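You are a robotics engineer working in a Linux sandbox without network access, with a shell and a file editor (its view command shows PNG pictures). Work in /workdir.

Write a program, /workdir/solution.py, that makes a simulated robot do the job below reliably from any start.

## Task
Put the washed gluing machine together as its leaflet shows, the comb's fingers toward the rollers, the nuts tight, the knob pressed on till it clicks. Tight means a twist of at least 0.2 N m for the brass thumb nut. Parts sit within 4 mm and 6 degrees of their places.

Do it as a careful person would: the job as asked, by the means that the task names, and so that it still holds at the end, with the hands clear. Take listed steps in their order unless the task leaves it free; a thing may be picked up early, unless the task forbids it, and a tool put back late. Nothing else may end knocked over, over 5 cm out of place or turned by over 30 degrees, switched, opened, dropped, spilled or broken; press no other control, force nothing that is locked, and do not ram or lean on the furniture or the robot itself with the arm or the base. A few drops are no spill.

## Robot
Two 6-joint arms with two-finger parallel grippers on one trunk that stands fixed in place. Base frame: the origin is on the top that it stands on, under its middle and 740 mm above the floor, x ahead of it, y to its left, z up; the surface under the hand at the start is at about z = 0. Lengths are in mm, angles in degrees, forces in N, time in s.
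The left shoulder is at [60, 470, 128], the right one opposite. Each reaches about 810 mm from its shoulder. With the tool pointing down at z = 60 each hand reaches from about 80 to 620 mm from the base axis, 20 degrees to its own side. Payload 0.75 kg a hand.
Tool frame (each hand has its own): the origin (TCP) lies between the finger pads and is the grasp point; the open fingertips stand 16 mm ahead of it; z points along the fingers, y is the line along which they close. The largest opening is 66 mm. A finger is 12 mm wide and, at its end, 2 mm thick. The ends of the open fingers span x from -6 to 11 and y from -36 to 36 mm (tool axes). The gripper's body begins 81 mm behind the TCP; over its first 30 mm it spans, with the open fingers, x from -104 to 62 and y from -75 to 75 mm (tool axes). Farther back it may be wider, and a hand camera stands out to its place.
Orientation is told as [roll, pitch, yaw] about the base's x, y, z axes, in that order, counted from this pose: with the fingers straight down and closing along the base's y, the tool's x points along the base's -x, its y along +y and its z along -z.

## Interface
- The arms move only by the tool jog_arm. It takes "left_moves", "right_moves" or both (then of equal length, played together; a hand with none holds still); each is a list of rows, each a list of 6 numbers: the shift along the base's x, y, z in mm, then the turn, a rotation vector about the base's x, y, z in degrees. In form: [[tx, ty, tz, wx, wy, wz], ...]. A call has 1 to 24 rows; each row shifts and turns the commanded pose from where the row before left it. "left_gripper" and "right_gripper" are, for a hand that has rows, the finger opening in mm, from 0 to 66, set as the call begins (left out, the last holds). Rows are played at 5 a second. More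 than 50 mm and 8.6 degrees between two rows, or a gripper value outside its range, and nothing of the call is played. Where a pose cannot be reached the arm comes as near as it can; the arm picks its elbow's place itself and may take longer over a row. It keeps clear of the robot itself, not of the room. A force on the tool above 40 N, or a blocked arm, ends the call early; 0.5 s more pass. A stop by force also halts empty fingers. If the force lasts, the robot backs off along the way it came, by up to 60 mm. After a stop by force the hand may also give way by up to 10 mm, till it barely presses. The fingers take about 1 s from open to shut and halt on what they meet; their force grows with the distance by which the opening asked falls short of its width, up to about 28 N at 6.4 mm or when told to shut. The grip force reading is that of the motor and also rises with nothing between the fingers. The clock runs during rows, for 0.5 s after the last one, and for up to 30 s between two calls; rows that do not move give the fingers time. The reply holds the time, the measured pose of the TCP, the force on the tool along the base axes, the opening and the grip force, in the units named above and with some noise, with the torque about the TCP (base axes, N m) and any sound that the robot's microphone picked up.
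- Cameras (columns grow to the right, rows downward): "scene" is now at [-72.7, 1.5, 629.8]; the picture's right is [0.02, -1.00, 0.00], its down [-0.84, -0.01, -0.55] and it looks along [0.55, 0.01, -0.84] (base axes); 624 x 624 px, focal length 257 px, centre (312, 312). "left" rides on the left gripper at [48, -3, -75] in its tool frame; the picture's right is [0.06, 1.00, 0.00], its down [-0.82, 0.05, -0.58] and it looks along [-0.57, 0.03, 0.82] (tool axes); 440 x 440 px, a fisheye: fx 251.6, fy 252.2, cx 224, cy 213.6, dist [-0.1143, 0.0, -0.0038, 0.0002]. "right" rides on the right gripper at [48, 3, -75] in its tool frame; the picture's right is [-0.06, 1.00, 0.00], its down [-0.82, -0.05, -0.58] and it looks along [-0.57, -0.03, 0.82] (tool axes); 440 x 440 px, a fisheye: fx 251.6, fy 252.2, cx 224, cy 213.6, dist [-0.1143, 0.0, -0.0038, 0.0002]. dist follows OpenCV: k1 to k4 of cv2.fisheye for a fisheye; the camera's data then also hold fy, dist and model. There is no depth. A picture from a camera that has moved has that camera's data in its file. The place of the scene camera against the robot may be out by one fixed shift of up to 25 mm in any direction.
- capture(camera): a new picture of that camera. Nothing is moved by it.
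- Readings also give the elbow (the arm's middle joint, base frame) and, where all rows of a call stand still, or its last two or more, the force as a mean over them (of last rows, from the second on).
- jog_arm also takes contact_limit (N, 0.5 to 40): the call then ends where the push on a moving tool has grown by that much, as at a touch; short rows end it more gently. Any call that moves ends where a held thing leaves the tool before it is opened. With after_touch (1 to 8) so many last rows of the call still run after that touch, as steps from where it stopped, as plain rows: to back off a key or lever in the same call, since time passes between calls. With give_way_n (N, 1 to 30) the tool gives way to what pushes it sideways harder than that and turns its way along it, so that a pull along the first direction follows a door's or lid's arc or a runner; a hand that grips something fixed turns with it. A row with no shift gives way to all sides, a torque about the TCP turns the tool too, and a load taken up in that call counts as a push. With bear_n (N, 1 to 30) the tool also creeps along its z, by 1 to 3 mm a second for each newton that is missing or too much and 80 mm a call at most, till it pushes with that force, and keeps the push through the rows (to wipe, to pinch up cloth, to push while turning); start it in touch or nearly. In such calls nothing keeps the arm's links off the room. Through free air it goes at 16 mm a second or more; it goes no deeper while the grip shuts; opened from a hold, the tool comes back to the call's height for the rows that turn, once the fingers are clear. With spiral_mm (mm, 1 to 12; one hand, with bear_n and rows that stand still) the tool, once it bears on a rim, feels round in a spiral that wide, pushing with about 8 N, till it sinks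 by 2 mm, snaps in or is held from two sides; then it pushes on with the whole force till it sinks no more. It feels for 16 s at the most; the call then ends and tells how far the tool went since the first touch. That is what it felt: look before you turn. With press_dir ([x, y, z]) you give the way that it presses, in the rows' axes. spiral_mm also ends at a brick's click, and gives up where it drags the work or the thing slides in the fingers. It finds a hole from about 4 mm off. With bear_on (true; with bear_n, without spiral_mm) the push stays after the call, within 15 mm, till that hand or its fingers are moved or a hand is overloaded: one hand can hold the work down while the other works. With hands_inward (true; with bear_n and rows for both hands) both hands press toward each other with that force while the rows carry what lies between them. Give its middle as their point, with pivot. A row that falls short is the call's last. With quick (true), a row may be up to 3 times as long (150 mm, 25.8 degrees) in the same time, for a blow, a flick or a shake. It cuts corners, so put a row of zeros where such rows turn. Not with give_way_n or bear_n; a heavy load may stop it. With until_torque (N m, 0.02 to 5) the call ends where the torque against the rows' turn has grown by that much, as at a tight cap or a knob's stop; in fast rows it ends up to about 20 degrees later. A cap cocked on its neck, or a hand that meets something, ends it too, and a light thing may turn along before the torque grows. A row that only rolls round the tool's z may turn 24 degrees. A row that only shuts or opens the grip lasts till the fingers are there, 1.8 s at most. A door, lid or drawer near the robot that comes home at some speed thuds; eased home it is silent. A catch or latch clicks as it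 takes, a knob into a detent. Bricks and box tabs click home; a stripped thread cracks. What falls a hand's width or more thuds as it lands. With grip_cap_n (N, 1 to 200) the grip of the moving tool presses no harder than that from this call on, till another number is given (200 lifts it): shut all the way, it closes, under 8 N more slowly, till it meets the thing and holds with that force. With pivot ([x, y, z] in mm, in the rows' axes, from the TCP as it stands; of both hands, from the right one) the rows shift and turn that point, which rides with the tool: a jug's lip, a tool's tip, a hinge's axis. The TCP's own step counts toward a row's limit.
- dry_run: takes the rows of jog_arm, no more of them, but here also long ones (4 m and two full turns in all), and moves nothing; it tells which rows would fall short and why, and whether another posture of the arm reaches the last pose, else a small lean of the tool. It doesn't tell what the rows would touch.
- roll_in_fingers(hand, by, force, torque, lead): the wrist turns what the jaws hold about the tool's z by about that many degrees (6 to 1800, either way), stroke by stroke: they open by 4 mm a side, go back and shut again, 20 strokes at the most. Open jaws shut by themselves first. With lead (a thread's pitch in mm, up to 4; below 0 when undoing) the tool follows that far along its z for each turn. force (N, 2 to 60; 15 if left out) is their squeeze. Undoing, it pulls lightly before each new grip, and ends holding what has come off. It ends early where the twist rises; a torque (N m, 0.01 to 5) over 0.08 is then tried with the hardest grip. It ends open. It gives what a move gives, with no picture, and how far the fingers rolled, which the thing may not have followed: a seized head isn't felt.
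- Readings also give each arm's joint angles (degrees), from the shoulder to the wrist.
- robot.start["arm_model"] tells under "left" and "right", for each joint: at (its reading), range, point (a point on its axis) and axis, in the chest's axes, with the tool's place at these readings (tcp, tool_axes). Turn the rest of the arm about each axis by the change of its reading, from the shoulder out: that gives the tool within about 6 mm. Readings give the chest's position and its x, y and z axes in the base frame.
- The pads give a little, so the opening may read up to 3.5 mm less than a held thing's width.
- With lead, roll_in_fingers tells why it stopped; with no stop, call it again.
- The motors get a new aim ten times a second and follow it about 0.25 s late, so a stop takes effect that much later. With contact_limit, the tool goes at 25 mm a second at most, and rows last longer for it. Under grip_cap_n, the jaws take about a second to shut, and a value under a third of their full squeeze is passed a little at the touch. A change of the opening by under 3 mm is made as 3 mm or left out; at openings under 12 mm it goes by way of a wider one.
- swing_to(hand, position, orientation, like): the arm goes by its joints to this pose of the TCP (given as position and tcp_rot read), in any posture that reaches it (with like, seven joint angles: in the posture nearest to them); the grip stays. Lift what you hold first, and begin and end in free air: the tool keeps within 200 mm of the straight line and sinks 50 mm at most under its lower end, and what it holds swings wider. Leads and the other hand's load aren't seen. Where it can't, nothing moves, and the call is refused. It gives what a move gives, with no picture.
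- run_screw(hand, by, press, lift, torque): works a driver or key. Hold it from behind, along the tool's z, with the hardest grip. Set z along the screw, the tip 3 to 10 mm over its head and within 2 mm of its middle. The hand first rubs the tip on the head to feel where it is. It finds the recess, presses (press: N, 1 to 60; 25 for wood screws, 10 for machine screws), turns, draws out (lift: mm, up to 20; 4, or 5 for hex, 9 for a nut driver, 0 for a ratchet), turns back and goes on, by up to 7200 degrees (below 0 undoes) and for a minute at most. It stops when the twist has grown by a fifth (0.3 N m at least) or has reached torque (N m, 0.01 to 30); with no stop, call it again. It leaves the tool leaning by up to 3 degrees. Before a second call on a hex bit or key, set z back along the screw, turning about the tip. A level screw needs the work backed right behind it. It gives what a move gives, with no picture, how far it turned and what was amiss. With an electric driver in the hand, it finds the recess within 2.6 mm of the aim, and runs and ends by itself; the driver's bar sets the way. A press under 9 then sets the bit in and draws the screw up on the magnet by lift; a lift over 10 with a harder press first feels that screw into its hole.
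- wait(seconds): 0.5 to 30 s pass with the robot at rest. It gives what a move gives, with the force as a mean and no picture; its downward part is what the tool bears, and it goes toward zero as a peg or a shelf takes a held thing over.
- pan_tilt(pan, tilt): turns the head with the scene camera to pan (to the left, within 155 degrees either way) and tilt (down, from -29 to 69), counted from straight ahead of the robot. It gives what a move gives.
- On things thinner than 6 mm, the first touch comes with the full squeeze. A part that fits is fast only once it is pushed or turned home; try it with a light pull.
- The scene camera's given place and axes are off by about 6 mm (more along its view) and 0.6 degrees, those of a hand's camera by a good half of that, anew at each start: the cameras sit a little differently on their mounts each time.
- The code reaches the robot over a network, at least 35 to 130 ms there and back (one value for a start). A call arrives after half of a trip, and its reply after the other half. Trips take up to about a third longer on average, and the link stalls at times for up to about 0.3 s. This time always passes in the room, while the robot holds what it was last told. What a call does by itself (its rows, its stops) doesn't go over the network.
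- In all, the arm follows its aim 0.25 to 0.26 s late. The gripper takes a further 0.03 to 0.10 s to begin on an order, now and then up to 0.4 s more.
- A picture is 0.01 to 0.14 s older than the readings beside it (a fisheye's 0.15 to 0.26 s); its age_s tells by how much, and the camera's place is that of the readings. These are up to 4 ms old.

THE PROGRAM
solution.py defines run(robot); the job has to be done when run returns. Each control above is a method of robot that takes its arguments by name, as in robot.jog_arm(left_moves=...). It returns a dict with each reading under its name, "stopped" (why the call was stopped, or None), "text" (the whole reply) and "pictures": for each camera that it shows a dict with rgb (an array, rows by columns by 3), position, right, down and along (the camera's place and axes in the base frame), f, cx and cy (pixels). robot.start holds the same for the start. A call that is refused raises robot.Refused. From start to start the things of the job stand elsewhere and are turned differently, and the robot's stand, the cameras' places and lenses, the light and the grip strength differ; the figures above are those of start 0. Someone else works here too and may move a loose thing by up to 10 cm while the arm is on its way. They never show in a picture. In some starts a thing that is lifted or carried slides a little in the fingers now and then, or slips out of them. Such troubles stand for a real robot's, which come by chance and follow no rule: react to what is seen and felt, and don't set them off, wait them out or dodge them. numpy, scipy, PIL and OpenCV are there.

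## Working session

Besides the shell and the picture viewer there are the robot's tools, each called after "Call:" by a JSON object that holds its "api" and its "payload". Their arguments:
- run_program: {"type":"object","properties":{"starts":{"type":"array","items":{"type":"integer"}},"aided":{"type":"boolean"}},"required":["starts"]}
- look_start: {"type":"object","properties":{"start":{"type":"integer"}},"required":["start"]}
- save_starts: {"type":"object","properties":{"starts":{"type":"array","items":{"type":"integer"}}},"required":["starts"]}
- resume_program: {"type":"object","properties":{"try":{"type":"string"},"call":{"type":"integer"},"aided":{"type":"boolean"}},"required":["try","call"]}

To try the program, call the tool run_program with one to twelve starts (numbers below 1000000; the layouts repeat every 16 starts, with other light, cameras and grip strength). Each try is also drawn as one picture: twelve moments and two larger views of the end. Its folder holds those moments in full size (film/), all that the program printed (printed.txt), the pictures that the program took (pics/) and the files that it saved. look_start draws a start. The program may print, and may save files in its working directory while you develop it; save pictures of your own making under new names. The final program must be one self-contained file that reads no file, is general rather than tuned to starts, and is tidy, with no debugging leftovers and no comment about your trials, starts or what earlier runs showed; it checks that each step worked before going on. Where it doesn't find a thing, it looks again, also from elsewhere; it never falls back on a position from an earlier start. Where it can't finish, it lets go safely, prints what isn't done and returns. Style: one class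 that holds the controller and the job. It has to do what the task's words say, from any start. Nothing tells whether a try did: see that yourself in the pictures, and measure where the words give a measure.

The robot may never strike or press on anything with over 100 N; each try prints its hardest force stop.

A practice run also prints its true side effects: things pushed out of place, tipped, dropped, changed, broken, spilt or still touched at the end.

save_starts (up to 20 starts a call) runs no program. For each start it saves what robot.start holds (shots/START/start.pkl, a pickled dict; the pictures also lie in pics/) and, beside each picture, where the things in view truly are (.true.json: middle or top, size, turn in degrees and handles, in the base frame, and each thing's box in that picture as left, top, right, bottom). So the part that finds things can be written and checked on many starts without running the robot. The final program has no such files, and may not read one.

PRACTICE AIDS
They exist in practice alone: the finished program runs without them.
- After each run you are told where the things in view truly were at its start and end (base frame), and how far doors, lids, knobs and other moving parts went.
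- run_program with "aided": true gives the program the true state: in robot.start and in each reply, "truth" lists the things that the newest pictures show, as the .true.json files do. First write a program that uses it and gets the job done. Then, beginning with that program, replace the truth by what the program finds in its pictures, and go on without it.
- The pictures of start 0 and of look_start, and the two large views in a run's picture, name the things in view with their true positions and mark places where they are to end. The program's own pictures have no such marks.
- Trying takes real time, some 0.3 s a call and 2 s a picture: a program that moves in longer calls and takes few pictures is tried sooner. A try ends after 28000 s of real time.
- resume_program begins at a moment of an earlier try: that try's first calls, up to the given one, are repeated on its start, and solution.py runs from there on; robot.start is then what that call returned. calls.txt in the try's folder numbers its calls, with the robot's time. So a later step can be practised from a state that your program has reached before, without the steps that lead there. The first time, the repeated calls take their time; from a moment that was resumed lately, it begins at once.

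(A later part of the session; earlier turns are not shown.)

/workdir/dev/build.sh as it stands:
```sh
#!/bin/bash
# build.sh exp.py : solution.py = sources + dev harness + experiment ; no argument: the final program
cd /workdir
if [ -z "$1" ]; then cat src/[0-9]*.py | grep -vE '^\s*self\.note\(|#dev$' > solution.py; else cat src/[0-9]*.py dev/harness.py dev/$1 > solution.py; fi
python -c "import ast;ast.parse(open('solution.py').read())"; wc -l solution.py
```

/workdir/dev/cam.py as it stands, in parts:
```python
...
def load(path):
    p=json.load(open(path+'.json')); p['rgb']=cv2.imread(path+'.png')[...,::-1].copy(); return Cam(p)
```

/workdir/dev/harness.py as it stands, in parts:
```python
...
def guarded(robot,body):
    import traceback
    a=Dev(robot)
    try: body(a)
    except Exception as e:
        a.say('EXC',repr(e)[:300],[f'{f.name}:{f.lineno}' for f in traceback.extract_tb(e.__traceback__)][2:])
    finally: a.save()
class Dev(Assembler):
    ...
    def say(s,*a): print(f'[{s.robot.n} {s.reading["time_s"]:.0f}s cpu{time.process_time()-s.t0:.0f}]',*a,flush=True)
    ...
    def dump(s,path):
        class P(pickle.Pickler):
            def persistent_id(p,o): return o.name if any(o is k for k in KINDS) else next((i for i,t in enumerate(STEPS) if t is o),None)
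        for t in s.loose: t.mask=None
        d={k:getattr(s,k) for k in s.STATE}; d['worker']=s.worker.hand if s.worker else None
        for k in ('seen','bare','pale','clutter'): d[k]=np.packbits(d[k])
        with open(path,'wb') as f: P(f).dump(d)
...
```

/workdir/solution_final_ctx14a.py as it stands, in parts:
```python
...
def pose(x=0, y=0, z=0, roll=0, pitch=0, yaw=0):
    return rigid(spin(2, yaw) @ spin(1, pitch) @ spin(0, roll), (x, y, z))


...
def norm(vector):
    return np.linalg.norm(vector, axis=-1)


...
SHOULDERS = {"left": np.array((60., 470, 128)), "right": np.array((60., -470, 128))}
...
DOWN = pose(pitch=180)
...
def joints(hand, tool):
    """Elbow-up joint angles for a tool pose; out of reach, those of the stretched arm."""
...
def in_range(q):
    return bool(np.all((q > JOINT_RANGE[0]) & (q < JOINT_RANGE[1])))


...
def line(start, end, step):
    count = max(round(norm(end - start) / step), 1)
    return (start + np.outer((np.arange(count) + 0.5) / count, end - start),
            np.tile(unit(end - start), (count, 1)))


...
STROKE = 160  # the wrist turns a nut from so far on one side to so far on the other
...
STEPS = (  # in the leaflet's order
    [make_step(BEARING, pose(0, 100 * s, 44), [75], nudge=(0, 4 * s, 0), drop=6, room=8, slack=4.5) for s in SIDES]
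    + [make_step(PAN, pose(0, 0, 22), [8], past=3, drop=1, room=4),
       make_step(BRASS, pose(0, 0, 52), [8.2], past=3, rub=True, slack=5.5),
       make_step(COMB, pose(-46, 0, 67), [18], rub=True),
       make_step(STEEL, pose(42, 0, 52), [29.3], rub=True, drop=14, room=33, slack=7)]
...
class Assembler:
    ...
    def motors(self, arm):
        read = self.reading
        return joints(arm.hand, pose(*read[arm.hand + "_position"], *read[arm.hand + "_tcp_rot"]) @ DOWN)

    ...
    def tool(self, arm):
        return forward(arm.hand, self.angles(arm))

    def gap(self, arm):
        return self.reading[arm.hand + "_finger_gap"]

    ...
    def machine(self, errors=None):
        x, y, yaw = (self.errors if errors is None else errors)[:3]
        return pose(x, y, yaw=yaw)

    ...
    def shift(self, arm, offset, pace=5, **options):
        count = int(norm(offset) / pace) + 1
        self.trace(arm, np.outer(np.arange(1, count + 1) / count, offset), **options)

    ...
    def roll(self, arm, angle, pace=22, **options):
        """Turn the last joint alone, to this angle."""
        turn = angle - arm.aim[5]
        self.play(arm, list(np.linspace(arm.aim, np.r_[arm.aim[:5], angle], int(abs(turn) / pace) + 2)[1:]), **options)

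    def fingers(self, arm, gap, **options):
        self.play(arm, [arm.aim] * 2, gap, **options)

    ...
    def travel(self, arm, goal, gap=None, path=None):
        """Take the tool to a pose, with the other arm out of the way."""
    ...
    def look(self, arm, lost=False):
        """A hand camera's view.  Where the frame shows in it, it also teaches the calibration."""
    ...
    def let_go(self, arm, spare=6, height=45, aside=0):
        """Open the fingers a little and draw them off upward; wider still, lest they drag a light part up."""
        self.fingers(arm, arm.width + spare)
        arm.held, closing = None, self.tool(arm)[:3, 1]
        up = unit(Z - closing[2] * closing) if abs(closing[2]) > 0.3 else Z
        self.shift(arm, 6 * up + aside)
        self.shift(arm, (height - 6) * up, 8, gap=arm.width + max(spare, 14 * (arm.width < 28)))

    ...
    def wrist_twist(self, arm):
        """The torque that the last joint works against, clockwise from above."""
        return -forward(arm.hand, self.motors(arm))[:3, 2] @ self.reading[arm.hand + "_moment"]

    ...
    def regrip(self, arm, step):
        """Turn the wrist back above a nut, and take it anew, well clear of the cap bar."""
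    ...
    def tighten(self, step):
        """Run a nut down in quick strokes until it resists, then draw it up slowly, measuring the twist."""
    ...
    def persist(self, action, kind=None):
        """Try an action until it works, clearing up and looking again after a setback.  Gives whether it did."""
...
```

View /tmp/b.png

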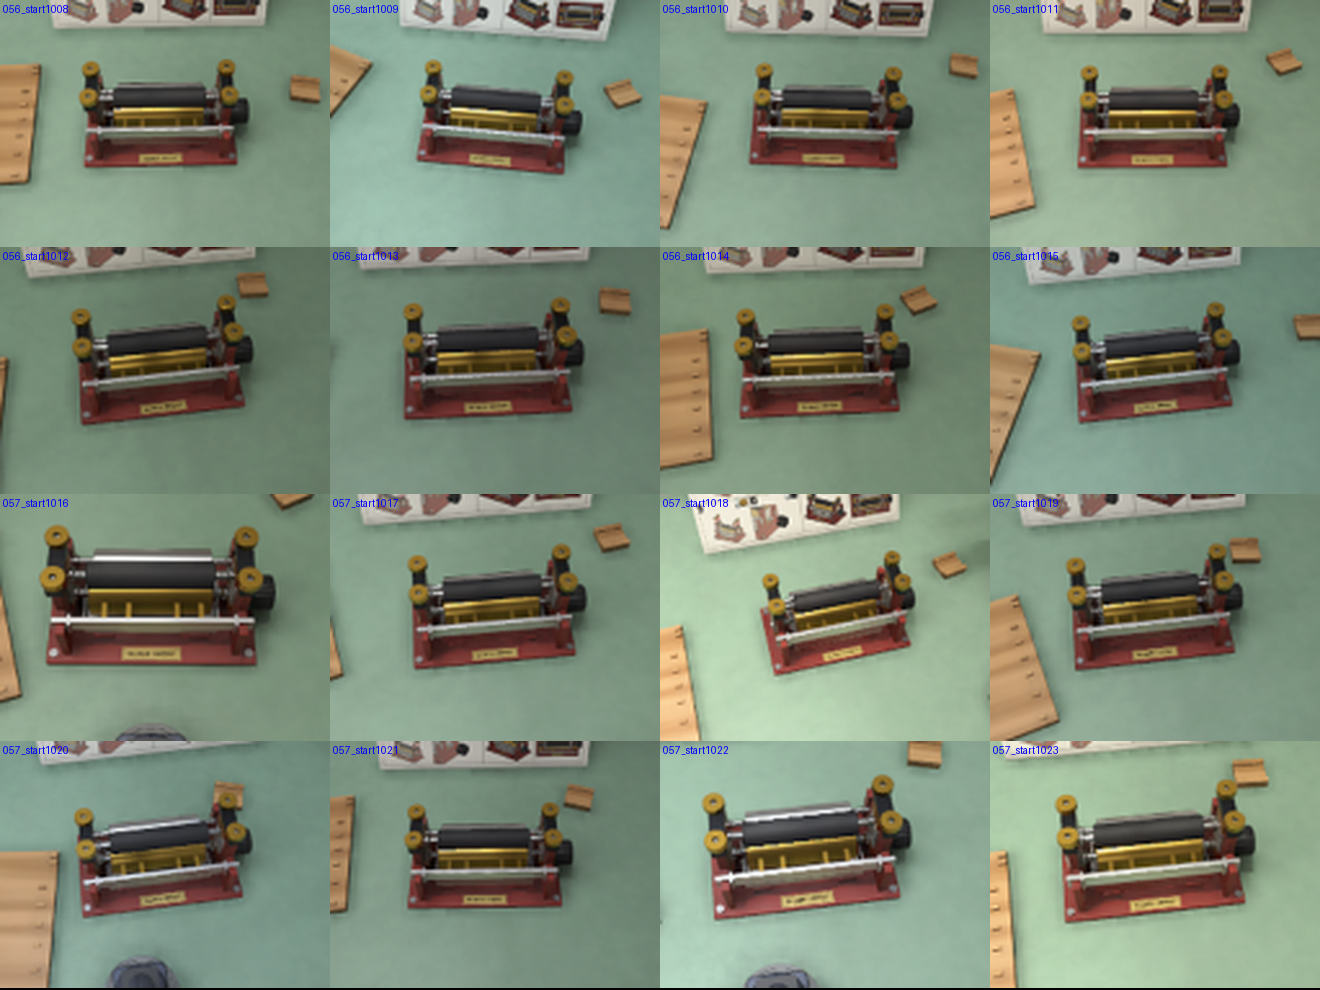

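```bash
cd /workdir; cp solution.py solution_final_ctx14.py; md5sum solution.py solution_final_ctx14a.py runs/057_start1018/solution.py; cat dev/harness.py dev/e_res.py dev/e_flip.py; tail -n 2 runs/057_start1018/calls.txt runs/057_start1022/calls.txt runs/056_start1011/calls.txt; ls dev | tr '\n' ' '
```

```text
f127549e112132039487862a3373d21a  solution.py
f127549e112132039487862a3373d21a  solution_final_ctx14a.py
f127549e112132039487862a3373d21a  runs/057_start1018/solution.py

# ======================= dev harness =======================
import pickle, time, os, sys, re
np.set_printoptions(precision=2,suppress=True,linewidth=170,floatmode='fixed')
cv2.setNumThreads(0)
def guarded(robot,body):
    import traceback
    a=Dev(robot)
    try: body(a)
    except Exception as e:
        a.say('EXC',repr(e)[:300],[f'{f.name}:{f.lineno}' for f in traceback.extract_tb(e.__traceback__)][2:])
    finally: a.save()
class Dev(Assembler):
    def __init__(s,robot):
        s.log=[]; s.tag=''; s.t0=time.process_time(); s.w0=time.time()
        class R:
            start=robot.start; n=0; Refused=robot.Refused
            def __getattr__(r,name):
                f=getattr(robot,name)
                def g(**kw):
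                    out=f(**kw); r.n+=1
                    if name=='capture': s.last=out; s.pic=out['pictures'][kw['camera']]
                    return out
                return g
        r=R()
        if 'left_position' not in r.start or 'left' not in r.start.get('pictures',{}) or 'scene' not in r.start['pictures']:
            r.start=dict(robot.wait(seconds=0.5)); r.start['pictures']={h:robot.capture(camera=h)['pictures'][h] for h in ('left','right')}; r.n=3
        super().__init__(r)
    def say(s,*a): print(f'[{s.robot.n} {s.reading["time_s"]:.0f}s cpu{time.process_time()-s.t0:.0f}]',*a,flush=True)
    def look(s,arm,*a,**k):
        v=super().look(arm,*a,**k)
        with open('pics.pkl','ab') as f: pickle.dump(s.pic,f)
        s.log.append(dict(pose=v.pose,free=np.packbits(v.free),hand=arm.hand,tool=v.tool,gap=s.gap(arm),motors=v.motors,machine=s.machine(),tag=s.tag,n=s.robot.n,
            things=[(t.kind.name,t.pose.copy()) for t in s.loose],fitted=[(t.kind.name,t.seat) for t in s.fitted],held=(arm.held.name,arm.grasp.copy()) if arm.held else None,fit=(v.fit.score,v.fit.length),truth=s.last.get('truth'),fallen=set(s.fallen)))
        if s.verbose: s.say('look',len(s.log)-1,arm.hand,'frame %.2f %d'%(v.fit.score,v.fit.length),'trim',arm.trim)
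        return v
    verbose=False
    def scan(s,v,c,r,*a):
        F=super().scan(v,c,r,*a); s.log[-1].update(centre=c,radius=r,found=[(f.kind.name,f.pose.copy(),f.quality) for f in F]); return F
    def census(s): return ' '.join('%s%s(%.0f,%.0f,%.1f)'%(t.kind.name[:3],'v' if t.pose[2,2]<-.5 else '',*t.pose[:2,3],t.quality) for t in sorted(s.loose,key=lambda t:t.kind.name))
    def count(s): return ' '.join('%s:%d'%(k.name[:4],n) for k in KINDS for n in [sum(t.kind is k for t in s.loose)] if n!=k.count) or 'complete'
    def save(s): pickle.dump(dict(log=s.log,errors=s.errors,doubt=s.doubt,bare=np.packbits(s.bare),pale=np.packbits(s.pale),seen=np.packbits(s.seen),clutter=np.packbits(s.clutter),loose=[(t.kind.name,t.pose,t.quality,t.scale,t.shown) for t in s.loose],mounts=[getattr(a,'mount',None) for a in s.arms]),open('log.pkl','wb'))
    quiet=False
    def note(s,*a):
        with open('notes.txt','a') as f: print(f'[{s.robot.n} {s.reading["time_s"]:.0f}s L{len(s.log)-1}]',*[round(float(x),2) if isinstance(x,(float,np.floating)) else x for x in a],file=f)
    STATE=('errors','doubt','loose','fitted','seen','bare','pale','clutter','arms','failures','tried','fallen','focus')
    def dump(s,path):
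        class P(pickle.Pickler):
            def persistent_id(p,o): return o.name if any(o is k for k in KINDS) else next((i for i,t in enumerate(STEPS) if t is o),None)
        for t in s.loose: t.mask=None
        d={k:getattr(s,k) for k in s.STATE}; d['worker']=s.worker.hand if s.worker else None
        for k in ('seen','bare','pale','clutter'): d[k]=np.packbits(d[k])
        with open(path,'wb') as f: P(f).dump(d)
    def restore(s,path,arms=False):
        class U(pickle.Unpickler):
            def persistent_load(p,n): return STEPS[n] if isinstance(n,int) else next(k for k in KINDS if k.name==n)
        d=U(open(path,'rb')).load()
        for k in ('seen','bare','pale','clutter'): d[k]=np.unpackbits(d[k])[:MAP_SIZE[0]*MAP_SIZE[1]].reshape(MAP_SIZE)>0
        for new,old in zip(s.arms,d.pop('arms')):
            for k in (old.__dict__ if arms else ('mount','mat','given')): setattr(new,k,getattr(old,k))
        s.tried=[]; s.__dict__.update(d); s.worker=next((a for a in s.arms if getattr(a,'hand',0)==d.get('worker')),None); s.walls=wall_distance(s.pale&~s.bare|~s.seen,s.bare,s.machine())
    def prepare(s):
        S=os.getcwd().split('start')[-1]; path=f'/workdir/cache/{S}.pkl'
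        if os.path.exists(path): s.restore(path)
        else:
            s.get_bearings(); s.survey(); s.dump(path)
    def watch(s,arm,*a):
        v=super().watch(arm,*a); s.log[-1]['grasp']=arm.grasp; return v
    def where(s,e):
        import traceback
        return ' '.join(f'{f.name}:{f.lineno}' for f in traceback.extract_tb(e.__traceback__)[2:])
    def get_bearings(s):
        if s.walls is not None and s.loose: return
        S=os.getcwd().split('start')[-1]; path=f'/workdir/cache/{S}.pkl'
        if s.cached and os.path.exists(path): s.restore(path)
        else: super().get_bearings(); s.dump(path)
        s.say(s.count(),s.machine()[:2,3].round()); s.note('CENSUS',s.census())
    cached=False
    def do(s,k):
        s.tag=STEPS[k].kind.name; s.note('=====',k,s.tag)
        super().do(k); s.dump(f'ck{k+1}.pkl'); s.note('DONE',k+1,'call',s.robot.n,'wall',int(time.time()-s.w0))
    def persist(s,action,kind=None):
        if getattr(action,'args',None) and action.args[0]<s.first: return True
        if getattr(action,'args',None) and action.args[0]>=s.last_step: return True
        return super().persist(action,kind)
    first=0; last_step=99
    drop_in=None
    def play(s,arm,aims,gap=None,*a,**k):
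        """dev: let the part fall after so many rows of carrying"""
        if s.drop_in is None or not arm.held or gap is not None: return super().play(arm,aims,gap,*a,**k)
        if s.drop_in>=len(aims): s.drop_in-=len(aims); return super().play(arm,aims,gap,*a,**k)
        n,s.drop_in=s.drop_in,None
        super().play(arm,list(aims[:n+1]),None,*a,**k)
        kind,arm.held,s.focus=arm.held,None,s.carried(arm)[:3,3]
        super().play(arm,list(aims[n+1:n+3]) or [arm.aim],min(arm.width+20,66),halts=("",))
        s.fallen.add(kind.name); s.note('DROPPED',kind.name,s.focus)
        raise Setback(f"the {kind.name} was let fall")
def body(a):
    src,k=open('/workdir/dev/resume.txt').read().split()[:2]; last=int(open('/workdir/dev/resume.txt').read().split()[2])
    a.restore(f'/workdir/runs/{src}/ck{k}.pkl',arms=True); a.first=int(k); a.last_step=last
    for arm in a.arms: arm.parked=False
    undone=a.assemble()
    a.say('undone',undone,'wall',int(time.time()-a.w0))
def run(robot): guarded(robot,body)
def body(a):
    S=int(os.getcwd().split('start')[-1]); rng=np.random.default_rng(S)
    a.persist(a.get_bearings); base=a.candidates; step=STEPS[13]
    for rep in range(7):
        if a.reading['time_s']>1400: break
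        a.tag='nut'; a.fallen=set(); a.note('=====',rep)
        mine=base(NUT)
        if not mine: break
        target=mine[rng.integers(len(mine))]; others=[p.pose[:3,3].copy() for p in mine if p is not target]
        a.candidates=lambda k: sorted((p for p in a.loose if p.kind is k and all(norm(p.pose[:3,3]-o)>15 for o in others)),key=a.trust,reverse=True)[:1]
        def flip():
            for k in range(4):
                part=a.candidates(NUT)[0]
                if part.pose[2,2]<-.9: return
                rest=NUT.falls[0] if abs(part.pose[2,2])<.5 else NUT.falls[1]
                start=make_site(NUT,part.pose,12,a.terrain(part))
                plans=sorted((plan_move(start,s) for s in itertools.islice(stopovers(start,rest),36)),key=lambda p:p.cost)
                if rest is NUT.falls[1]:
                    ends=list(stopovers(start,NUT.falls[0]))
                    plans=[p for p in plans if p.cost<np.inf and any(plan_move(p.end,e).cost<np.inf for e in ends)] or plans
                plan=plans[0]; plan.spare=12
                if plan.cost==np.inf: return
                a.note('PLAN','nut',plan.hand,plan.cost,False,part.pose[:3,3],'tool z',plan.pick[:3,2],'x',plan.pick[:3,0])
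                arm=a.take(part,plan); a.fallen.add('nut')
                if arm: a.check_hold(arm); a.set_down(arm,plan.place)
        a.persist(flip,NUT); a.note('FLIPPED',np.array([p.pose[2,2] for p in a.candidates(NUT)]))
        def act():
            arm=a.fetch(step); a.check_hold(arm); a.note('HELD',len(a.log)-1)
            a.put_back(arm,arm.origin)
        ok=a.persist(act,NUT); a.note('RESULT',ok); a.save()
        if not ok: break
    a.say('wall',int(time.time()-a.w0))
def run(robot): guarded(robot,body)
==> runs/057_start1018/calls.txt <==
1308 3033.5 s jog_arm
1309 3038.4 s jog_arm

==> runs/057_start1022/calls.txt <==
1215 2419.8 s jog_arm
1216 2425.2 s jog_arm

==> runs/056_start1011/calls.txt <==
1029 2124.6 s jog_arm
1030 2129.8 s jog_arm
__pycache__ ba.py bot.py build.sh cam.py core.py e_drop.py e_dry.py e_dry2.py e_end.py e_flip.py e_id.py e_ins.py e_job.py e_k4.py e_knob.py e_knob2.py e_knob3.py e_nut.py e_nut2.py e_nut3.py e_res.py e_survey.py e_truth.py ed.py ed1.py eng.py f.sh fit_finger.py fit_frame.py fit_kin.py fit_knob.py fit_parts.py fit_parts2.py fit_parts3.py fit_stiff.py frame4.pkl harness.py init_frame.py kin.py lastpics.py lib.py mk.py mont.py n.sh nn.sh p1.py p2.py p3.py p4.py p5.py p6.py r_check.py r_drop.py resume.txt t1.py t10.py t2.py t3.py t4.py t5.py t6.py t7.py t8.py t9.py t_31.py t_bias.py t_bias2.py t_bore.py t_c.py t_col.py t_comb.py t_comb2.py t_det.py t_det2.py t_dry.py t_dry2.py t_dry3.py t_dry4.py t_dry5.py t_e.py t_fing.py t_foot.py t_frame.py t_grip.py t_held.py t_held2.py t_hub.py t_hub2.py t_id.py t_id2.py t_id3.py t_id4.py t_knob.py t_lab.py t_light.py t_nutr.py t_off.py t_pics.py t_plan.py t_plan2.py t_plan3.py t_plan4.py t_plan5.py t_plan6.py t_plan7.py t_plan8.py t_plank.py t_prof.py t_s11.py t_seat.py t_stat.py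 t_stat2.py t_stat3.py t_tmp.py t_track.py t_wall.py t_wall2.py t_wall3.py t_wall4.py t_way.py t_way2.py t_way3.py t_way4.py t_wide.py t_x.py truth.py v.py views4.pkl vp.py 
```

```bash
cd /workdir; f=$(ls shots/*/pics/*scene*.true.json | head -1); python - "$f" <<'E'
import json,sys
d=json.load(open(sys.argv[1])); print(type(d)); 
L=d if isinstance(d,list) else d.get('things',d)
print([t for t in L if 'nut' in str(t)][:1])
E
cat dev/e_nut3.py | head -40; python - <<'E'
import pickle,glob
for r in sorted(glob.glob('/workdir/runs/052_*'))[:1]:
    d=pickle.load(open(r+'/log.pkl','rb'))
    t=d['log'][20]['truth']; print(type(t), str(t)[:700])
E
```

```text
<class 'dict'>
[{'name': 'brass thumb nut', 'centre': [271.0, -396.0, 7.0], 'size': [26.0, 26.0, 13.0], 'yaw': 132.0, 'tilt': 0, 'foot_top_z': [0.0, 13.0], 'box': [453, 326, 464, 336]}]
def body(a):
    a.restore('/workdir/runs/023_start19/nut.pkl',arms=True)
    arm=next(x for x in a.arms if x.held); arm.held=None; a.anchor(arm)
    def M(): r=a.reading; return '%.2f q6 %.1f aim %.1f gap %.1f'%(r[arm.hand+'_moment'][2],a.motors(arm)[5],arm.aim[5],a.gap(arm))
    try: a.roll(arm,150,until_torque=0.15)
    except a.Setback as e: a.say(e)
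    a.say(M()); a.reading=a.robot.wait(seconds=0.5); a.say(M(),[k for k in a.reading if 'mean' in k])
    for k in range(12):
        try: a.roll(arm,arm.aim[5]+2.5)
        except a.Setback as e: a.say(e)
        a.say(M())
    a.fingers(arm,42); a.say(M()); a.shift(arm,30*Z,8); a.look(arm)
def run(robot): guarded(robot,body)
<class 'list'> [{'name': 'glue pan', 'centre': [441.0, -44.0, 14.0], 'size': [160.0, 68.0, 28.0], 'yaw': 92.0, 'tilt': 0, 'foot_top_z': [0.0, 28.0]}, {'name': 'bronze half bearing', 'centre': [305.0, -264.0, 8.0], 'size': [19.0, 32.0, 16.0], 'yaw': 111.0, 'tilt': 0, 'foot_top_z': [0.0, 16.0]}, {'name': 'white spacer block', 'centre': [235.0, -444.0, 21.0], 'size': [19.0, 32.0, 42.0], 'yaw': 75.0, 'tilt': 0, 'foot_top_z': [0.0, 42.0]}, {'name': 'bronze half bearing', 'centre': [223.0, -347.0, 8.0], 'size': [19.0, 32.0, 16.0], 'yaw': -74.0, 'tilt': 180, 'foot_top_z': [0.0, 16.0]}, {'name': 'black cap bar', 'centre': [191.0, -58.0, 6.0], 'size': [18.0, 70.0, 12.0], 'yaw': -26.0, 'tilt': 0, 'foot_top_z': [0.0,
```

```bash
cd /workdir; cat > dev/e_check.py <<'E'
def body(a):
    for arm in a.arms: a.fingers(arm,66); a.fingers(arm,66)
    r=a.robot; r.start=dict(r.wait(seconds=1)); r.start['pictures']={h:r.capture(camera=h)['pictures'][h] for h in ('left','right','scene')}
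    a.reading=r.start; a.fitted=list(STEPS); a.survey=lambda *x,**k:None; a.dump=lambda p:None
    a.persist(a.get_bearings)
    def truth(cam='scene'): return r.capture(camera=cam)['truth']
    def listing():
        seen={(t['name'],tuple(t['centre']),t['tilt']) for t in truth()+sum((l['truth'] or [] for l in a.log[-8:]),[]) if any(w in t['name'] for w in ('knob','nut','bearing','comb'))}
        a.say(sorted(seen))
    listing()
    for step in STEPS[13:17]:
        p=(a.machine()@step.seat)[:3,3]
        def yaw(arm): return next((t['yaw'] for t in truth(arm.hand) if 'nut' in t['name'] and norm(np.array(t['centre'])-p)<10),np.nan)
        def test():
            opts=[(abs(joints(arm.hand,t)[5])+norm(p-SHOULDERS[arm.hand]),i,t) for i,arm in enumerate(a.arms) for y in range(-180,180,10) for t in [pose(*(p+(0,0,70)),yaw=y)@DOWN] if in_range(joints(arm.hand,t))]
            _,i,t=min(opts,key=lambda o:o[0]); arm=a.worker=a.arms[i]; arm.width=25.5
            a.travel(arm,t,41.5); a.look(arm); y0=yaw(arm)
            a.roll(arm,arm.aim[5]+10); free=[]
            for k in range(5): a.roll(arm,arm.aim[5]+1); free.append(a.wrist_twist(arm))
            a.regrip(arm,step); rows=[]
            for k in range(14):
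                a.roll(arm,arm.aim[5]+(0.3 if k<8 else 2),halts=('left the tool',))
                rows.append((round(float(a.wrist_twist(arm)),2),(y0-yaw(arm)+180)%360-180))
                if rows[-1][1]>6 or rows[-1][0]>0.6: break
            a.say('NUT',p.round(),arm.hand,'free wrist',np.array(free),'twist, nut turned',rows)
            a.let_go(arm,16,18); a.shift(arm,30*Z,8)
        a.persist(test)
    a.persist(a.withdraw)
def run(robot): guarded(robot,body)
E
dev/build.sh e_check.py
```

```text
2306 solution.py
```

Call:
{"api": "resume_program", "payload": {"try": "057_start1018", "call": 1309, "aided": true}}

```text
start 1018: the program ran to its end; ended at 3256 s after 236 calls; force stops 0; side effects: none; picture: runs/058_start1018/film.png
truly, at the start (base frame, mm): 
truly, at the end (base frame, mm): glue pan middle [300.0, -151.0, 22.0], turned -90.0 degrees; white spacer block middle [300.0, -250.0, 73.0], turned -90.0 degrees; bronze half bearing middle [300.0, -250.0, 102.0], turned -91.0 degrees; black cap bar middle [300.0, -250.0, 117.0], turned 89.0 degrees; bronze half bearing middle [300.0, -50.0, 44.0], turned 90.0 degrees; white spacer block middle [300.0, -50.0, 73.0], turned -90.0 degrees; bronze half bearing middle [300.0, -50.0, 102.0], turned -90.0 degrees; black cap bar middle [299.0, -51.0, 117.0], turned -90.0 degrees; brass glue roller middle [300.0, -156.0, 52.0], turned 180.0 degrees; rubber feed roller middle [300.0, -150.0, 94.0], turned 0.0 degrees; steel metering roller middle [342.0, -149.0, 52.0], turned 180.0 degrees; pick-off comb middle [263.0, -150.0, 67.0], turned -90.0 degrees; brass thumb nut middle [325.0, -50.0, 130.0], turned 43.0 degrees; brass thumb nut middle [325.0, -250.0, 130.0],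 turned -64.0 degrees; brass thumb nut middle [275.0, -250.0, 130.0], turned 60.0 degrees; brass thumb nut middle [275.0, -50.0, 130.0], turned -12.0 degrees
[29 3088s cpu7] bras:0 rubb:0 stee:0 pan:0 comb:0 knob:0 cap :0 spac:0 bear:0 nut:0 [ 296.00 -148.00]
[30 3088s cpu7] [('brass thumb nut', (275.0, -250.0, 130.0), 0), ('brass thumb nut', (275.0, -50.0, 130.0), 0), ('brass thumb nut', (325.0, -250.0, 130.0), 0), ('brass thumb nut', (325.0, -50.0, 130.0), 0), ('bronze half bearing', (300.0, -250.0, 44.0), 0), ('bronze half bearing', (300.0, -250.0, 102.0), 180), ('bronze half bearing', (300.0, -50.0, 44.0), 0), ('bronze half bearing', (300.0, -50.0, 102.0), 180), ('pick-off comb', (263.0, -150.0, 67.0), 0)]
[77 3125s cpu8] NUT [321.00 -48.00 130.00] right free wrist [0.04 0.03 0.05 0.05 0.04] twist, nut turned [(0.06, 0.0), (0.06, 0.0), (0.14, 0.0), (0.16, 0.0), (0.11, 0.0), (0.14, 0.0), (0.17, 0.0), (0.14, 0.0), (0.15, 0.0), (0.15, 0.0), (0.03, 0.0), (0.14, 0.0), (0.18, 0.0), (0.27, 1.0)]
[128 3165s cpu8] NUT [272.00 -48.00 130.00] right free wrist [0.05 0.00 0.04 0.05 0.03] twist, nut turned [(0.06, nan), (0.22, nan), (0.2, nan), (0.2, nan), (0.24, nan), (0.15, nan), (0.2, nan), (0.19, nan), (0.15, nan), (0.14, nan), (-0.07, nan), (0.11, nan), (0.2, nan), (0.28, nan)]
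[179 3205s cpu9] NUT [ 321.00 -248.00  130.00] right free wrist [0.08 0.04 0.03 0.05 0.08] twist, nut turned [(-0.12, -1.0), (0.01, -1.0), (0.06, -1.0), (-0.02, -1.0), (0.02, -1.0), (0.07, -1.0), (0.09, -1.0), (0.04, -1.0), (0.18, -1.0), (0.22, 0.0), (0.22, 1.0), (0.26, 2.0), (0.31, 4.0), (0.31, 5.0)]
[230 3244s cpu10] NUT [ 271.00 -248.00  130.00] right free wrist [0.03 0.03 0.03 0.04 0.08] twist, nut turned [(0.16, 0.0), (0.12, 0.0), (0.21, 0.0), (0.19, 0.0), (0.19, 0.0), (0.2, 0.0), (0.24, 0.0), (0.14, 0.0), (0.18, 0.0), (0.14, 0.0), (0.09, 0.0), (0.08, 0.0), (0.14, 0.0), (0.1, 0.0)]
```

```bash
cd /workdir; grep -h -E "TWIST|IDLE" runs/055_start25[789]/notes.txt runs/055_start266/notes.txt | cut -c1-200; cat runs/02[3-6]_*/printed.txt | grep -E "q6" | head -60
```

```text
[589 1257s L166] IDLE 7 0.1
[595 1261s L166] TWIST 0.39 [-0.22  0.25  0.17  0.27  0.31  0.39  0.46]
[708 1473s L184] IDLE 7 0.1
[714 1478s L184] TWIST 0.39 [-0.24  0.27  0.21  0.26  0.32  0.41  0.41]
[814 1651s L198] IDLE 7 0.09
[817 1653s L198] TWIST 0.38 [-0.24  0.32  0.42  0.49]
[918 1825s L213] IDLE 7 0.07
[929 1834s L213] TWIST 0.36 [-0.27  0.06  0.23  0.23  0.07  0.11  0.19  0.17  0.19  0.02  0.04  0.08]
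[938 1846s L214] IDLE 7 0.07
[942 1849s L214] TWIST 0.36 [-0.05  0.18  0.15  0.33  0.44]
[607 1334s L169] IDLE 7 0.08
[613 1338s L169] TWIST 0.37 [-0.07  0.11  0.12  0.25  0.31  0.38  0.37]
[729 1546s L187] IDLE 7 0.08
[734 1550s L187] TWIST 0.37 [-0.10  0.17  0.23  0.29  0.41  0.42]
[831 1713s L200] IDLE 7 0.08
[834 1715s L200] TWIST 0.37 [-0.38  0.29  0.37  0.38]
[927 1870s L213] IDLE 7 0.08
[931 1874s L213] TWIST 0.37 [-0.11  0.22  0.26  0.37  0.43]
[706 1562s L195] IDLE 7 0.07
[711 1566s L195] TWIST 0.36 [-0.09  0.07  0.23  0.22  0.36  0.39]
[827 1781s L213] IDLE 7 0.09
[832 1785s L213] TWIST 0.38 [-0.09 -0.00  0.12  0.11  0.50  0.67]
[927 1945s L226] IDLE 7 0.07
[937 1953s L226] TWIST 0.36 [-0.21  0.06  0.07  0.17  0.28  0.07  0.16  0.30  0.05  0.15  0.02]
[946 1965s L227] IDLE 7 0.07
[950 1968s L227] TWIST 0.36 [0.03 0.16 0.11 0.41 0.41]
[1111 2307s L254] IDLE 7 0.08
[1113 2309s L254] TWIST 0.37 [-0.14  0.43  0.34]
[523 1114s L149] IDLE 7 0.06
[540 1139s L152] IDLE 1 0.1
[555 1152s L152] TWIST 0.39 [-0.38  0.03 -0.02  0.04  0.04  0.04  0.01  0.04  0.05  0.06  0.02  0.08  0.05  0.05  0.06  0.08]
[568 1169s L154] IDLE 1 0.1
[570 1170s L154] TWIST 0.39 [-0.06  0.44  0.55]
[665 1335s L167] IDLE 7 0.07
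[667 1336s L167] TWIST 0.36 [-0.20  0.37  0.39]
[777 1529s L185] IDLE 7 0.08
[782 1533s L185] TWIST 0.37 [-0.24  0.16  0.34  0.25  0.44  0.50]
[895 1732s L203] IDLE 7 0.09
[899 1735s L203] TWIST 0.38 [-0.38  0.18  0.30  0.42  0.35]
[6 862s cpu0] nut 0.72 [-1.38  0.15  4.38] tool [ 23.60 102.15 142.29] q6 155 24.8 [1.0, 0.0, 0.6] [-0.04, 0.12, 0.05] left joints allow a turn about the tool's z of: [20.0, -330.0]
[11 872s cpu0] end [ 24.69  99.41 146.41] q6 150 24.8 [-0.5, 2.2, 1.4] [-0.12, 0.01, 0.04] nut 0.71 [-0.92  1.07  2.68] miss [ 0.00 -0.29 -0.17] [0.01 0.01]
[20 888s cpu0] end [ 22.78 100.85 141.94] q6 150 24.4 [0.5, 0.0, 0.7] [-0.29, 0.01, 0.09] nut 0.72 [-1.54  1.18  0.71] miss [0.33 0.15 0.84] [0.00 0.01]
[29 904s cpu1] end [ 21.60 101.65 140.67] q6 150 24.2 [-0.8, 3.7, 0.3] [-0.23, 0.07, 0.04] nut 0.71 [-1.03  1.30  0.55] miss [-0.62  0.17 -0.85] [-0.01  0.03]
[38 921s cpu1] end [ 21.11 101.62 140.38] q6 150 24.4 [-2.3, 1.9, 0.1] [-0.07, -0.01, 0.08] nut 0.75 [-1.17  0.49  0.04] miss [ 0.15  0.74 -0.54] [-0.01  0.04]
[47 938s cpu1] end [ 20.73 101.78 140.29] q6 150 24.4 [-3.7, 3.3, 1.4] [-0.06, 0.04, 0.06] nut 0.73 [-0.86  1.16 -0.60] miss [-0.27 -0.67 -0.61] [-0.02  0.05]
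[58 954s cpu1] end [ 30.80  96.24 139.36] q6 -31 24.6 [2.1, -0.5, -6.9] [-0.34, -0.15, -0.03] nut 0.79 [-0.87  0.97 -0.84] miss [-0.99  0.66 -0.09] [0.00 0.02]
[69 975s cpu1] end [ 21.46 101.54 140.07] q6 149 24.4 [1.2, -0.6, 2.0] [-0.29, 0.03, 0.09] nut 0.70 [-0.44  1.51 -1.45] miss [0.34 0.07 0.55] [-0.00  0.03]
[78 988s cpu1] end [ 27.94  98.27 140.76] q6 -29 24.4 [-1.3, 2.8, -0.8] [-0.07, -0.05, -0.06] nut 0.79 [-1.28  1.06 -1.87] miss [-0.75 -0.02  1.27] [0.01 0.04]
[87 1005s cpu1] end [ 22.18 100.87 140.18] q6 149 24.4 [-2.5, 2.6, 4.5] [-0.21, 0.08, 0.19] nut 0.70 [-0.96  1.30 -2.23] miss [-0.21  0.32  1.52] [0.00 0.05]
```

```bash
cd /workdir; cat > dev/e_tight.py <<'E'
class Dev(Dev):
    rec=[]; p=None; phase=''; nut=0; rep=0
    def play(s,arm,*a,**k):
        try: super().play(arm,*a,**k)
        finally:
            if s.p is not None:
                r=s.reading; t=next((t for t in r.get('truth') or [] if 'nut' in t['name'] and norm(np.array(t['centre'])-s.p)<10),None)
                s.rec.append(dict(nut=s.nut,rep=s.rep,phase=s.phase,hand=arm.hand,yaw=t['yaw'] if t else np.nan,twist=s.wrist_twist(arm),F=np.array(r[arm.hand+'_contact_force']),M=np.array(r[arm.hand+'_moment']),
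                    aim=arm.aim.copy(),q=s.motors(arm),tool=s.tool(arm),gap=s.gap(arm),grip=r[arm.hand+'_grasp_force'],stopped=r['stopped'],p=s.p,t=r['time_s'],heard=r.get('heard')))
    def save(s): super().save(); pickle.dump(s.rec,open('rec.pkl','wb'))
for name in ('regrip','stroke','draw_up','let_go'):
    def wrap(f,name):
        def g(s,*a,**k):
            s.phase=name; return f(s,*a,**k)
        return g
    setattr(Dev,name,wrap(getattr(Assembler,name),name))
def begin(a):
    for arm in a.arms: a.fingers(arm,66); a.fingers(arm,66)
    r=a.robot; r.start=dict(r.wait(seconds=1)); r.start['pictures']={h:r.capture(camera=h)['pictures'][h] for h in ('left','right','scene')}
    a.reading=r.start; a.fitted=list(STEPS); a.survey=lambda *x,**k:None; a.dump=lambda p:None
    a.persist(a.get_bearings)
def reach(a,step):
    a.p=None; p=(a.machine()@step.seat)[:3,3]
    opts=[(abs(joints(arm.hand,t)[5])+norm(p-SHOULDERS[arm.hand]),i,t) for i,arm in enumerate(a.arms) for y in range(-180,180,10) for t in [pose(*(p+(0,0,70)),yaw=y)@DOWN] if in_range(joints(arm.hand,t))]
    _,i,t=min(opts,key=lambda o:o[0]); arm=a.worker=a.arms[i]; arm.width=25.5
    a.travel(arm,t,41.5); a.look(arm); a.p=p
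    return arm
E
cat dev/e_tight.py > dev/e_t1.py; cat >> dev/e_t1.py <<'E'
def body(a):
    global STROKE
    begin(a)
    for a.nut,step in enumerate(STEPS[13:17]):
        for a.rep in range(3):
            def test():
                global STROKE
                arm=reach(a,step); STROKE=-60*a.rep
                try: a.regrip(arm,step)
                finally: STROKE=160
                H=dict(halts=('left the tool',))
                a.phase='loosen'
                for k in range(20): a.roll(arm,arm.aim[5]-3,**H)
                if a.rep==0:
                    a.phase='ramp'
                    for k in range(36):
                        a.roll(arm,arm.aim[5]+2,**H)
                        if a.wrist_twist(arm)>0.55: break
                a.phase='back'; a.roll(arm,arm.aim[5]-90,8,**H); a.let_go(arm,16,18)
                a.tighten(step)
            a.persist(test)
    a.p=None; a.persist(a.withdraw)
def run(robot): guarded(robot,body)
E
dev/build.sh e_t1.py
```

```text
2327 solution.py
```

Call:
{"api": "resume_program", "payload": {"try": "057_start1018", "call": 1309, "aided": true}}

```text
start 1018: the program ran to its end; ended at 4098 s after 1014 calls; force stops 0; side effects: none; picture: runs/059_start1018/film.png
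truly, at the start (base frame, mm): 
truly, at the end (base frame, mm): glue pan middle [300.0, -151.0, 22.0], turned -90.0 degrees; white spacer block middle [300.0, -250.0, 73.0], turned -90.0 degrees; bronze half bearing middle [300.0, -250.0, 102.0], turned -91.0 degrees; black cap bar middle [300.0, -250.0, 117.0], turned 89.0 degrees; bronze half bearing middle [300.0, -50.0, 44.0], turned 90.0 degrees; white spacer block middle [300.0, -50.0, 73.0], turned -90.0 degrees; bronze half bearing middle [300.0, -50.0, 102.0], turned -90.0 degrees; black cap bar middle [299.0, -51.0, 117.0], turned -90.0 degrees; brass glue roller middle [300.0, -156.0, 52.0], turned 180.0 degrees; rubber feed roller middle [300.0, -150.0, 94.0], turned 0.0 degrees; steel metering roller middle [342.0, -149.0, 52.0], turned 180.0 degrees; pick-off comb middle [263.0, -150.0, 67.0], turned -90.0 degrees; brass thumb nut middle [325.0, -50.0, 130.0], turned 31.0 degrees; brass thumb nut middle [325.0, -250.0, 130.0], turned -72.0 degrees; brass thumb nut middle [275.0, -250.0, 130.0], turned 67.0 degrees; brass thumb nut middle [275.0, -50.0, 130.0], turned -17.0 degrees
[29 3088s cpu6] bras:0 rubb:0 stee:0 pan:0 comb:0 knob:0 cap :0 spac:0 bear:0 nut:0 [ 295.00 -147.00]
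```

```bash
cd /workdir; python -c "import matplotlib; print(matplotlib.__version__)"; cat > dev/t_tight.py <<'E'
import pickle,sys,numpy as np
from PIL import Image,ImageDraw
R=pickle.load(open(f'/workdir/runs/{sys.argv[1]}/rec.pkl','rb'))
im=Image.new('RGB',(1300,900),'white'); d=ImageDraw.Draw(im)
col=dict(loosen='blue',ramp='red',draw_up='green',stroke='orange',let_go='black',regrip='gray',back='cyan')
for n in range(4):
    r=[x for x in R if x['nut']==n and np.isfinite(x['yaw'])]
    if not r: continue
    y0=r[0]['yaw'] if len(sys.argv)<3 else r[-1]['yaw']; ox,oy=(n%2)*650+420,(n//2)*450+250
    P=lambda a,t:(ox+a*6,oy-t*350)
    for t in np.arange(-.5,.71,.1): d.line([P(-65,t),P(35,t)],fill='#ddd' if abs(t)>.01 else 'black'); d.text(P(-69,t+.015),'%.1f'%t,fill='black')
    for a in range(-60,31,10): d.line([P(a,-.5),P(a,.7)],fill='#ddd' if a else 'black'); d.text(P(a,-.5),str(a),fill='black')
    for x in r:
        a=(y0-x['yaw']+180)%360-180
        if -65<a<35: u,v=P(a,x['twist']); d.ellipse((u-2,v-2,u+2,v+2),fill=col.get(x['phase'],'magenta'))
    print('nut',n,'y0',y0)
    last=None
    for x in r:
        if x['phase'] in('draw_up','stroke','let_go'):
            if (x['rep'],x['phase'])!=last: print(('\n' if x['phase']!='let_go' else ' ')+str(x['rep']),x['phase'],end=' ')
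            print('%d:%.2f'%((y0-x['yaw']+180)%360-180,x['twist'])+('/%d'%np.linalg.norm(x['F'][:2]) if x['phase']=='draw_up' else ''),end=' ')
        last=(x['rep'],x['phase'])
    print()
im.save('/tmp/a.png')
E
python dev/t_tight.py 059_start1018
```

```text
nut 0 y0 44.0
 0 let_go -81:-0.03 -81:-0.01 -81:-0.02 
0 stroke -12:-0.05 
0 draw_up -8:0.06/4 -4:0.16/0 0:0.27/0 3:0.34/3 6:0.38/4 7:0.38/1 8:0.37/2 8:0.18/5 8:0.24/7 8:0.37/9 8:0.27/14 8:0.10/11 8:0.22/16 8:0.27/19 11:0.56/18  0 let_go 11:0.04 11:0.04 11:0.04 11:0.02  1 let_go -121:-0.02 -121:-0.03 -121:-0.03 
1 stroke 1:-0.22 
1 draw_up 1:0.09/3 1:0.29/9 3:0.08/14 3:-0.05/18 3:0.04/21 0:0.15/20 0:0.19/22 0:0.14/25 0:-0.01/0 0:0.06/1 0:0.09/0 0:0.04/4 0:0.05/2 0:0.02/1 0:0.05/3  1 let_go 1:0.25 1:0.14 1:0.03 
1 stroke 12:-0.31 
1 draw_up 12:0.21/0 12:0.33/2 12:0.35/2 13:0.22/3 13:0.09/2 13:0.26/3 13:0.25/1 13:-0.12/1 13:0.00/0 13:0.00/1 13:0.06/0 13:0.07/1 13:0.05/2 13:0.06/0 13:0.01/4  1 let_go 13:0.04 13:-0.01 13:0.04 
1 draw_up 13:0.33/1 13:0.29/4 13:0.17/1 13:0.06/6 13:0.20/2 13:0.43/5 14:0.41/3  1 let_go 14:-0.00 14:0.01 14:-0.01 14:-0.03  2 let_go -91:-0.03 -91:-0.04 -91:-0.02 
2 stroke 8:-0.33 
2 draw_up 8:0.04/4 8:0.08/8 8:0.17/12 8:-0.05/14 8:0.05/20 7:0.30/18 7:0.15/24 8:0.22/24 8:0.27/26 8:0.06/27  2 let_go 7:-0.05 7:-0.07 7:-0.01 
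2 draw_up 7:0.27/1 7:0.17/4 7:0.15/0 7:0.15/3 7:0.34/2 8:0.37/5 8:0.32/4 8:0.12/9 8:0.13/9 8:0.27/9 8:0.23/9 8:-0.05/6 8:0.14/7 11:0.52/7 13:0.48/5  2 let_go 13:0.05 13:0.02 13:-0.00 13:-0.02 
nut 1 y0 -12.0
 0 let_go -80:-0.05 -80:-0.05 -80:-0.06 
0 stroke -2:-0.21 
0 draw_up -2:0.30/0 -2:0.21/3 -2:0.02/4 -2:0.18/4 -2:0.17/6 -2:0.31/11 -2:0.11/13 -2:0.17/16 -2:0.25/16 -2:0.04/1 -2:0.04/0 -2:0.02/1 -2:0.06/0 -2:0.05/1 -2:0.04/3  0 let_go -2:0.06 -2:0.01 -2:-0.01 
0 draw_up -2:0.13/0 -2:0.18/2 -2:0.34/4 -2:0.34/3 -2:0.31/5 -2:0.07/5 -2:0.22/5 -2:0.29/7 -2:-0.10/4 -2:0.02/6 -2:0.04/8 -2:0.14/6 -2:0.14/5 -2:0.00/3 -2:0.05/1  0 let_go -2:-0.06 -2:-0.06 -2:-0.03 
0 draw_up -2:0.12/3 -2:0.08/2 -2:0.35/2 -1:0.44/3  0 let_go -1:0.10 -1:0.04 -1:0.01 -1:-0.00 
1 stroke -8:-0.29 
1 draw_up -9:0.11/11 -9:0.26/10 -6:0.43/7 -2:0.40/9  1 let_go -2:0.06 -2:0.06 -2:0.04 -2:-0.06  2 let_go -8:0.01 -8:-0.00 -8:0.01 
2 stroke 1:-0.37 
2 draw_up 0:0.19/0 0:0.37/2 1:0.38/3 1:0.37/3 1:0.20/4 1:0.28/5 1:0.29/6 1:0.08/8 1:0.02/2 1:0.02/2 1:0.02/1 1:0.05/0 1:0.07/4 1:0.01/0 1:0.08/2  2 let_go 1:-0.01 1:0.02 1:-0.00 
2 draw_up 1:0.18/1 1:0.07/3 1:0.23/2 2:0.35/3 2:0.29/3 2:0.08/6 2:0.11/7 2:0.29/8 2:0.14/4 2:-0.10/6 2:0.01/2 2:0.22/4 5:0.63/7  2 let_go 5:0.06 5:0.06 5:-0.00 5:-0.05 
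nut 2 y0 -59.0
 0 let_go -72:-0.02 -72:-0.05 -72:-0.03 
0 stroke 13:-0.05 
0 draw_up 13:0.30/1 13:0.34/1 13:0.18/1 13:0.11/0 13:0.16/1 13:0.34/1 13:0.36/2 13:0.30/2 14:0.20/5 14:0.23/8 14:0.37/9 14:0.31/11 14:0.06/13 14:0.23/14 14:0.25/17  0 let_go 14:0.03 14:0.05 14:0.02 
0 draw_up 14:0.34/0 14:0.25/0 14:0.16/1 14:0.07/3 14:0.20/2 15:0.36/3 15:0.39/4 15:0.30/4 15:0.15/7 15:0.23/6 15:0.32/8 15:-0.09/5 15:-0.03/7 15:0.13/6 15:0.15/7  0 let_go 15:0.04 15:-0.00 15:0.03 15:-0.02  1 let_go -85:-0.04 -85:-0.02 -85:0.01 
1 stroke 7:-0.28 
1 draw_up 7:0.33/0 9:0.40/1 9:0.39/1  1 let_go 9:0.05 9:0.07 9:0.02 9:-0.03  2 let_go -142:-0.03 -142:-0.03 -142:-0.05 
2 stroke 9:0.02 
2 draw_up 9:0.37/16 13:0.47/12  2 let_go 13:0.05 13:0.03 13:-0.02 13:-0.03 
nut 3 y0 60.0
 0 let_go -3:0.00 -3:-0.03 -3:-0.05 
0 stroke -3:-0.15 
0 draw_up -3:0.41/1 -3:0.28/1 -3:0.22/0 -3:0.13/0 -3:0.11/1 -3:0.28/0 -3:0.45/0 -2:0.33/0  0 let_go -2:0.05 -2:0.02 -2:-0.01 -2:-0.06  1 let_go -6:0.01 -6:-0.03 -6:-0.00 
1 stroke -5:-0.21 
1 draw_up -5:0.43/2 -5:0.38/0  1 let_go -5:0.03 -5:0.02 -5:-0.00 -5:-0.02  2 let_go -154:-0.05 -154:-0.05 -154:-0.02 
2 stroke -16:-0.22 
2 draw_up -16:0.13/10 -16:0.25/10 -13:0.19/12 -12:0.37/10 -7:0.47/11  2 let_go -7:0.05 -7:-0.02 -7:-0.02 -7:-0.06 Traceback (most recent call last):
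  File "<string>", line 1, in <module>
    import matplotlib; print(matplotlib.__version__)
    ^^^^^^^^^^^^^^^^^
ModuleNotFoundError: No module named 'matplotlib'
```

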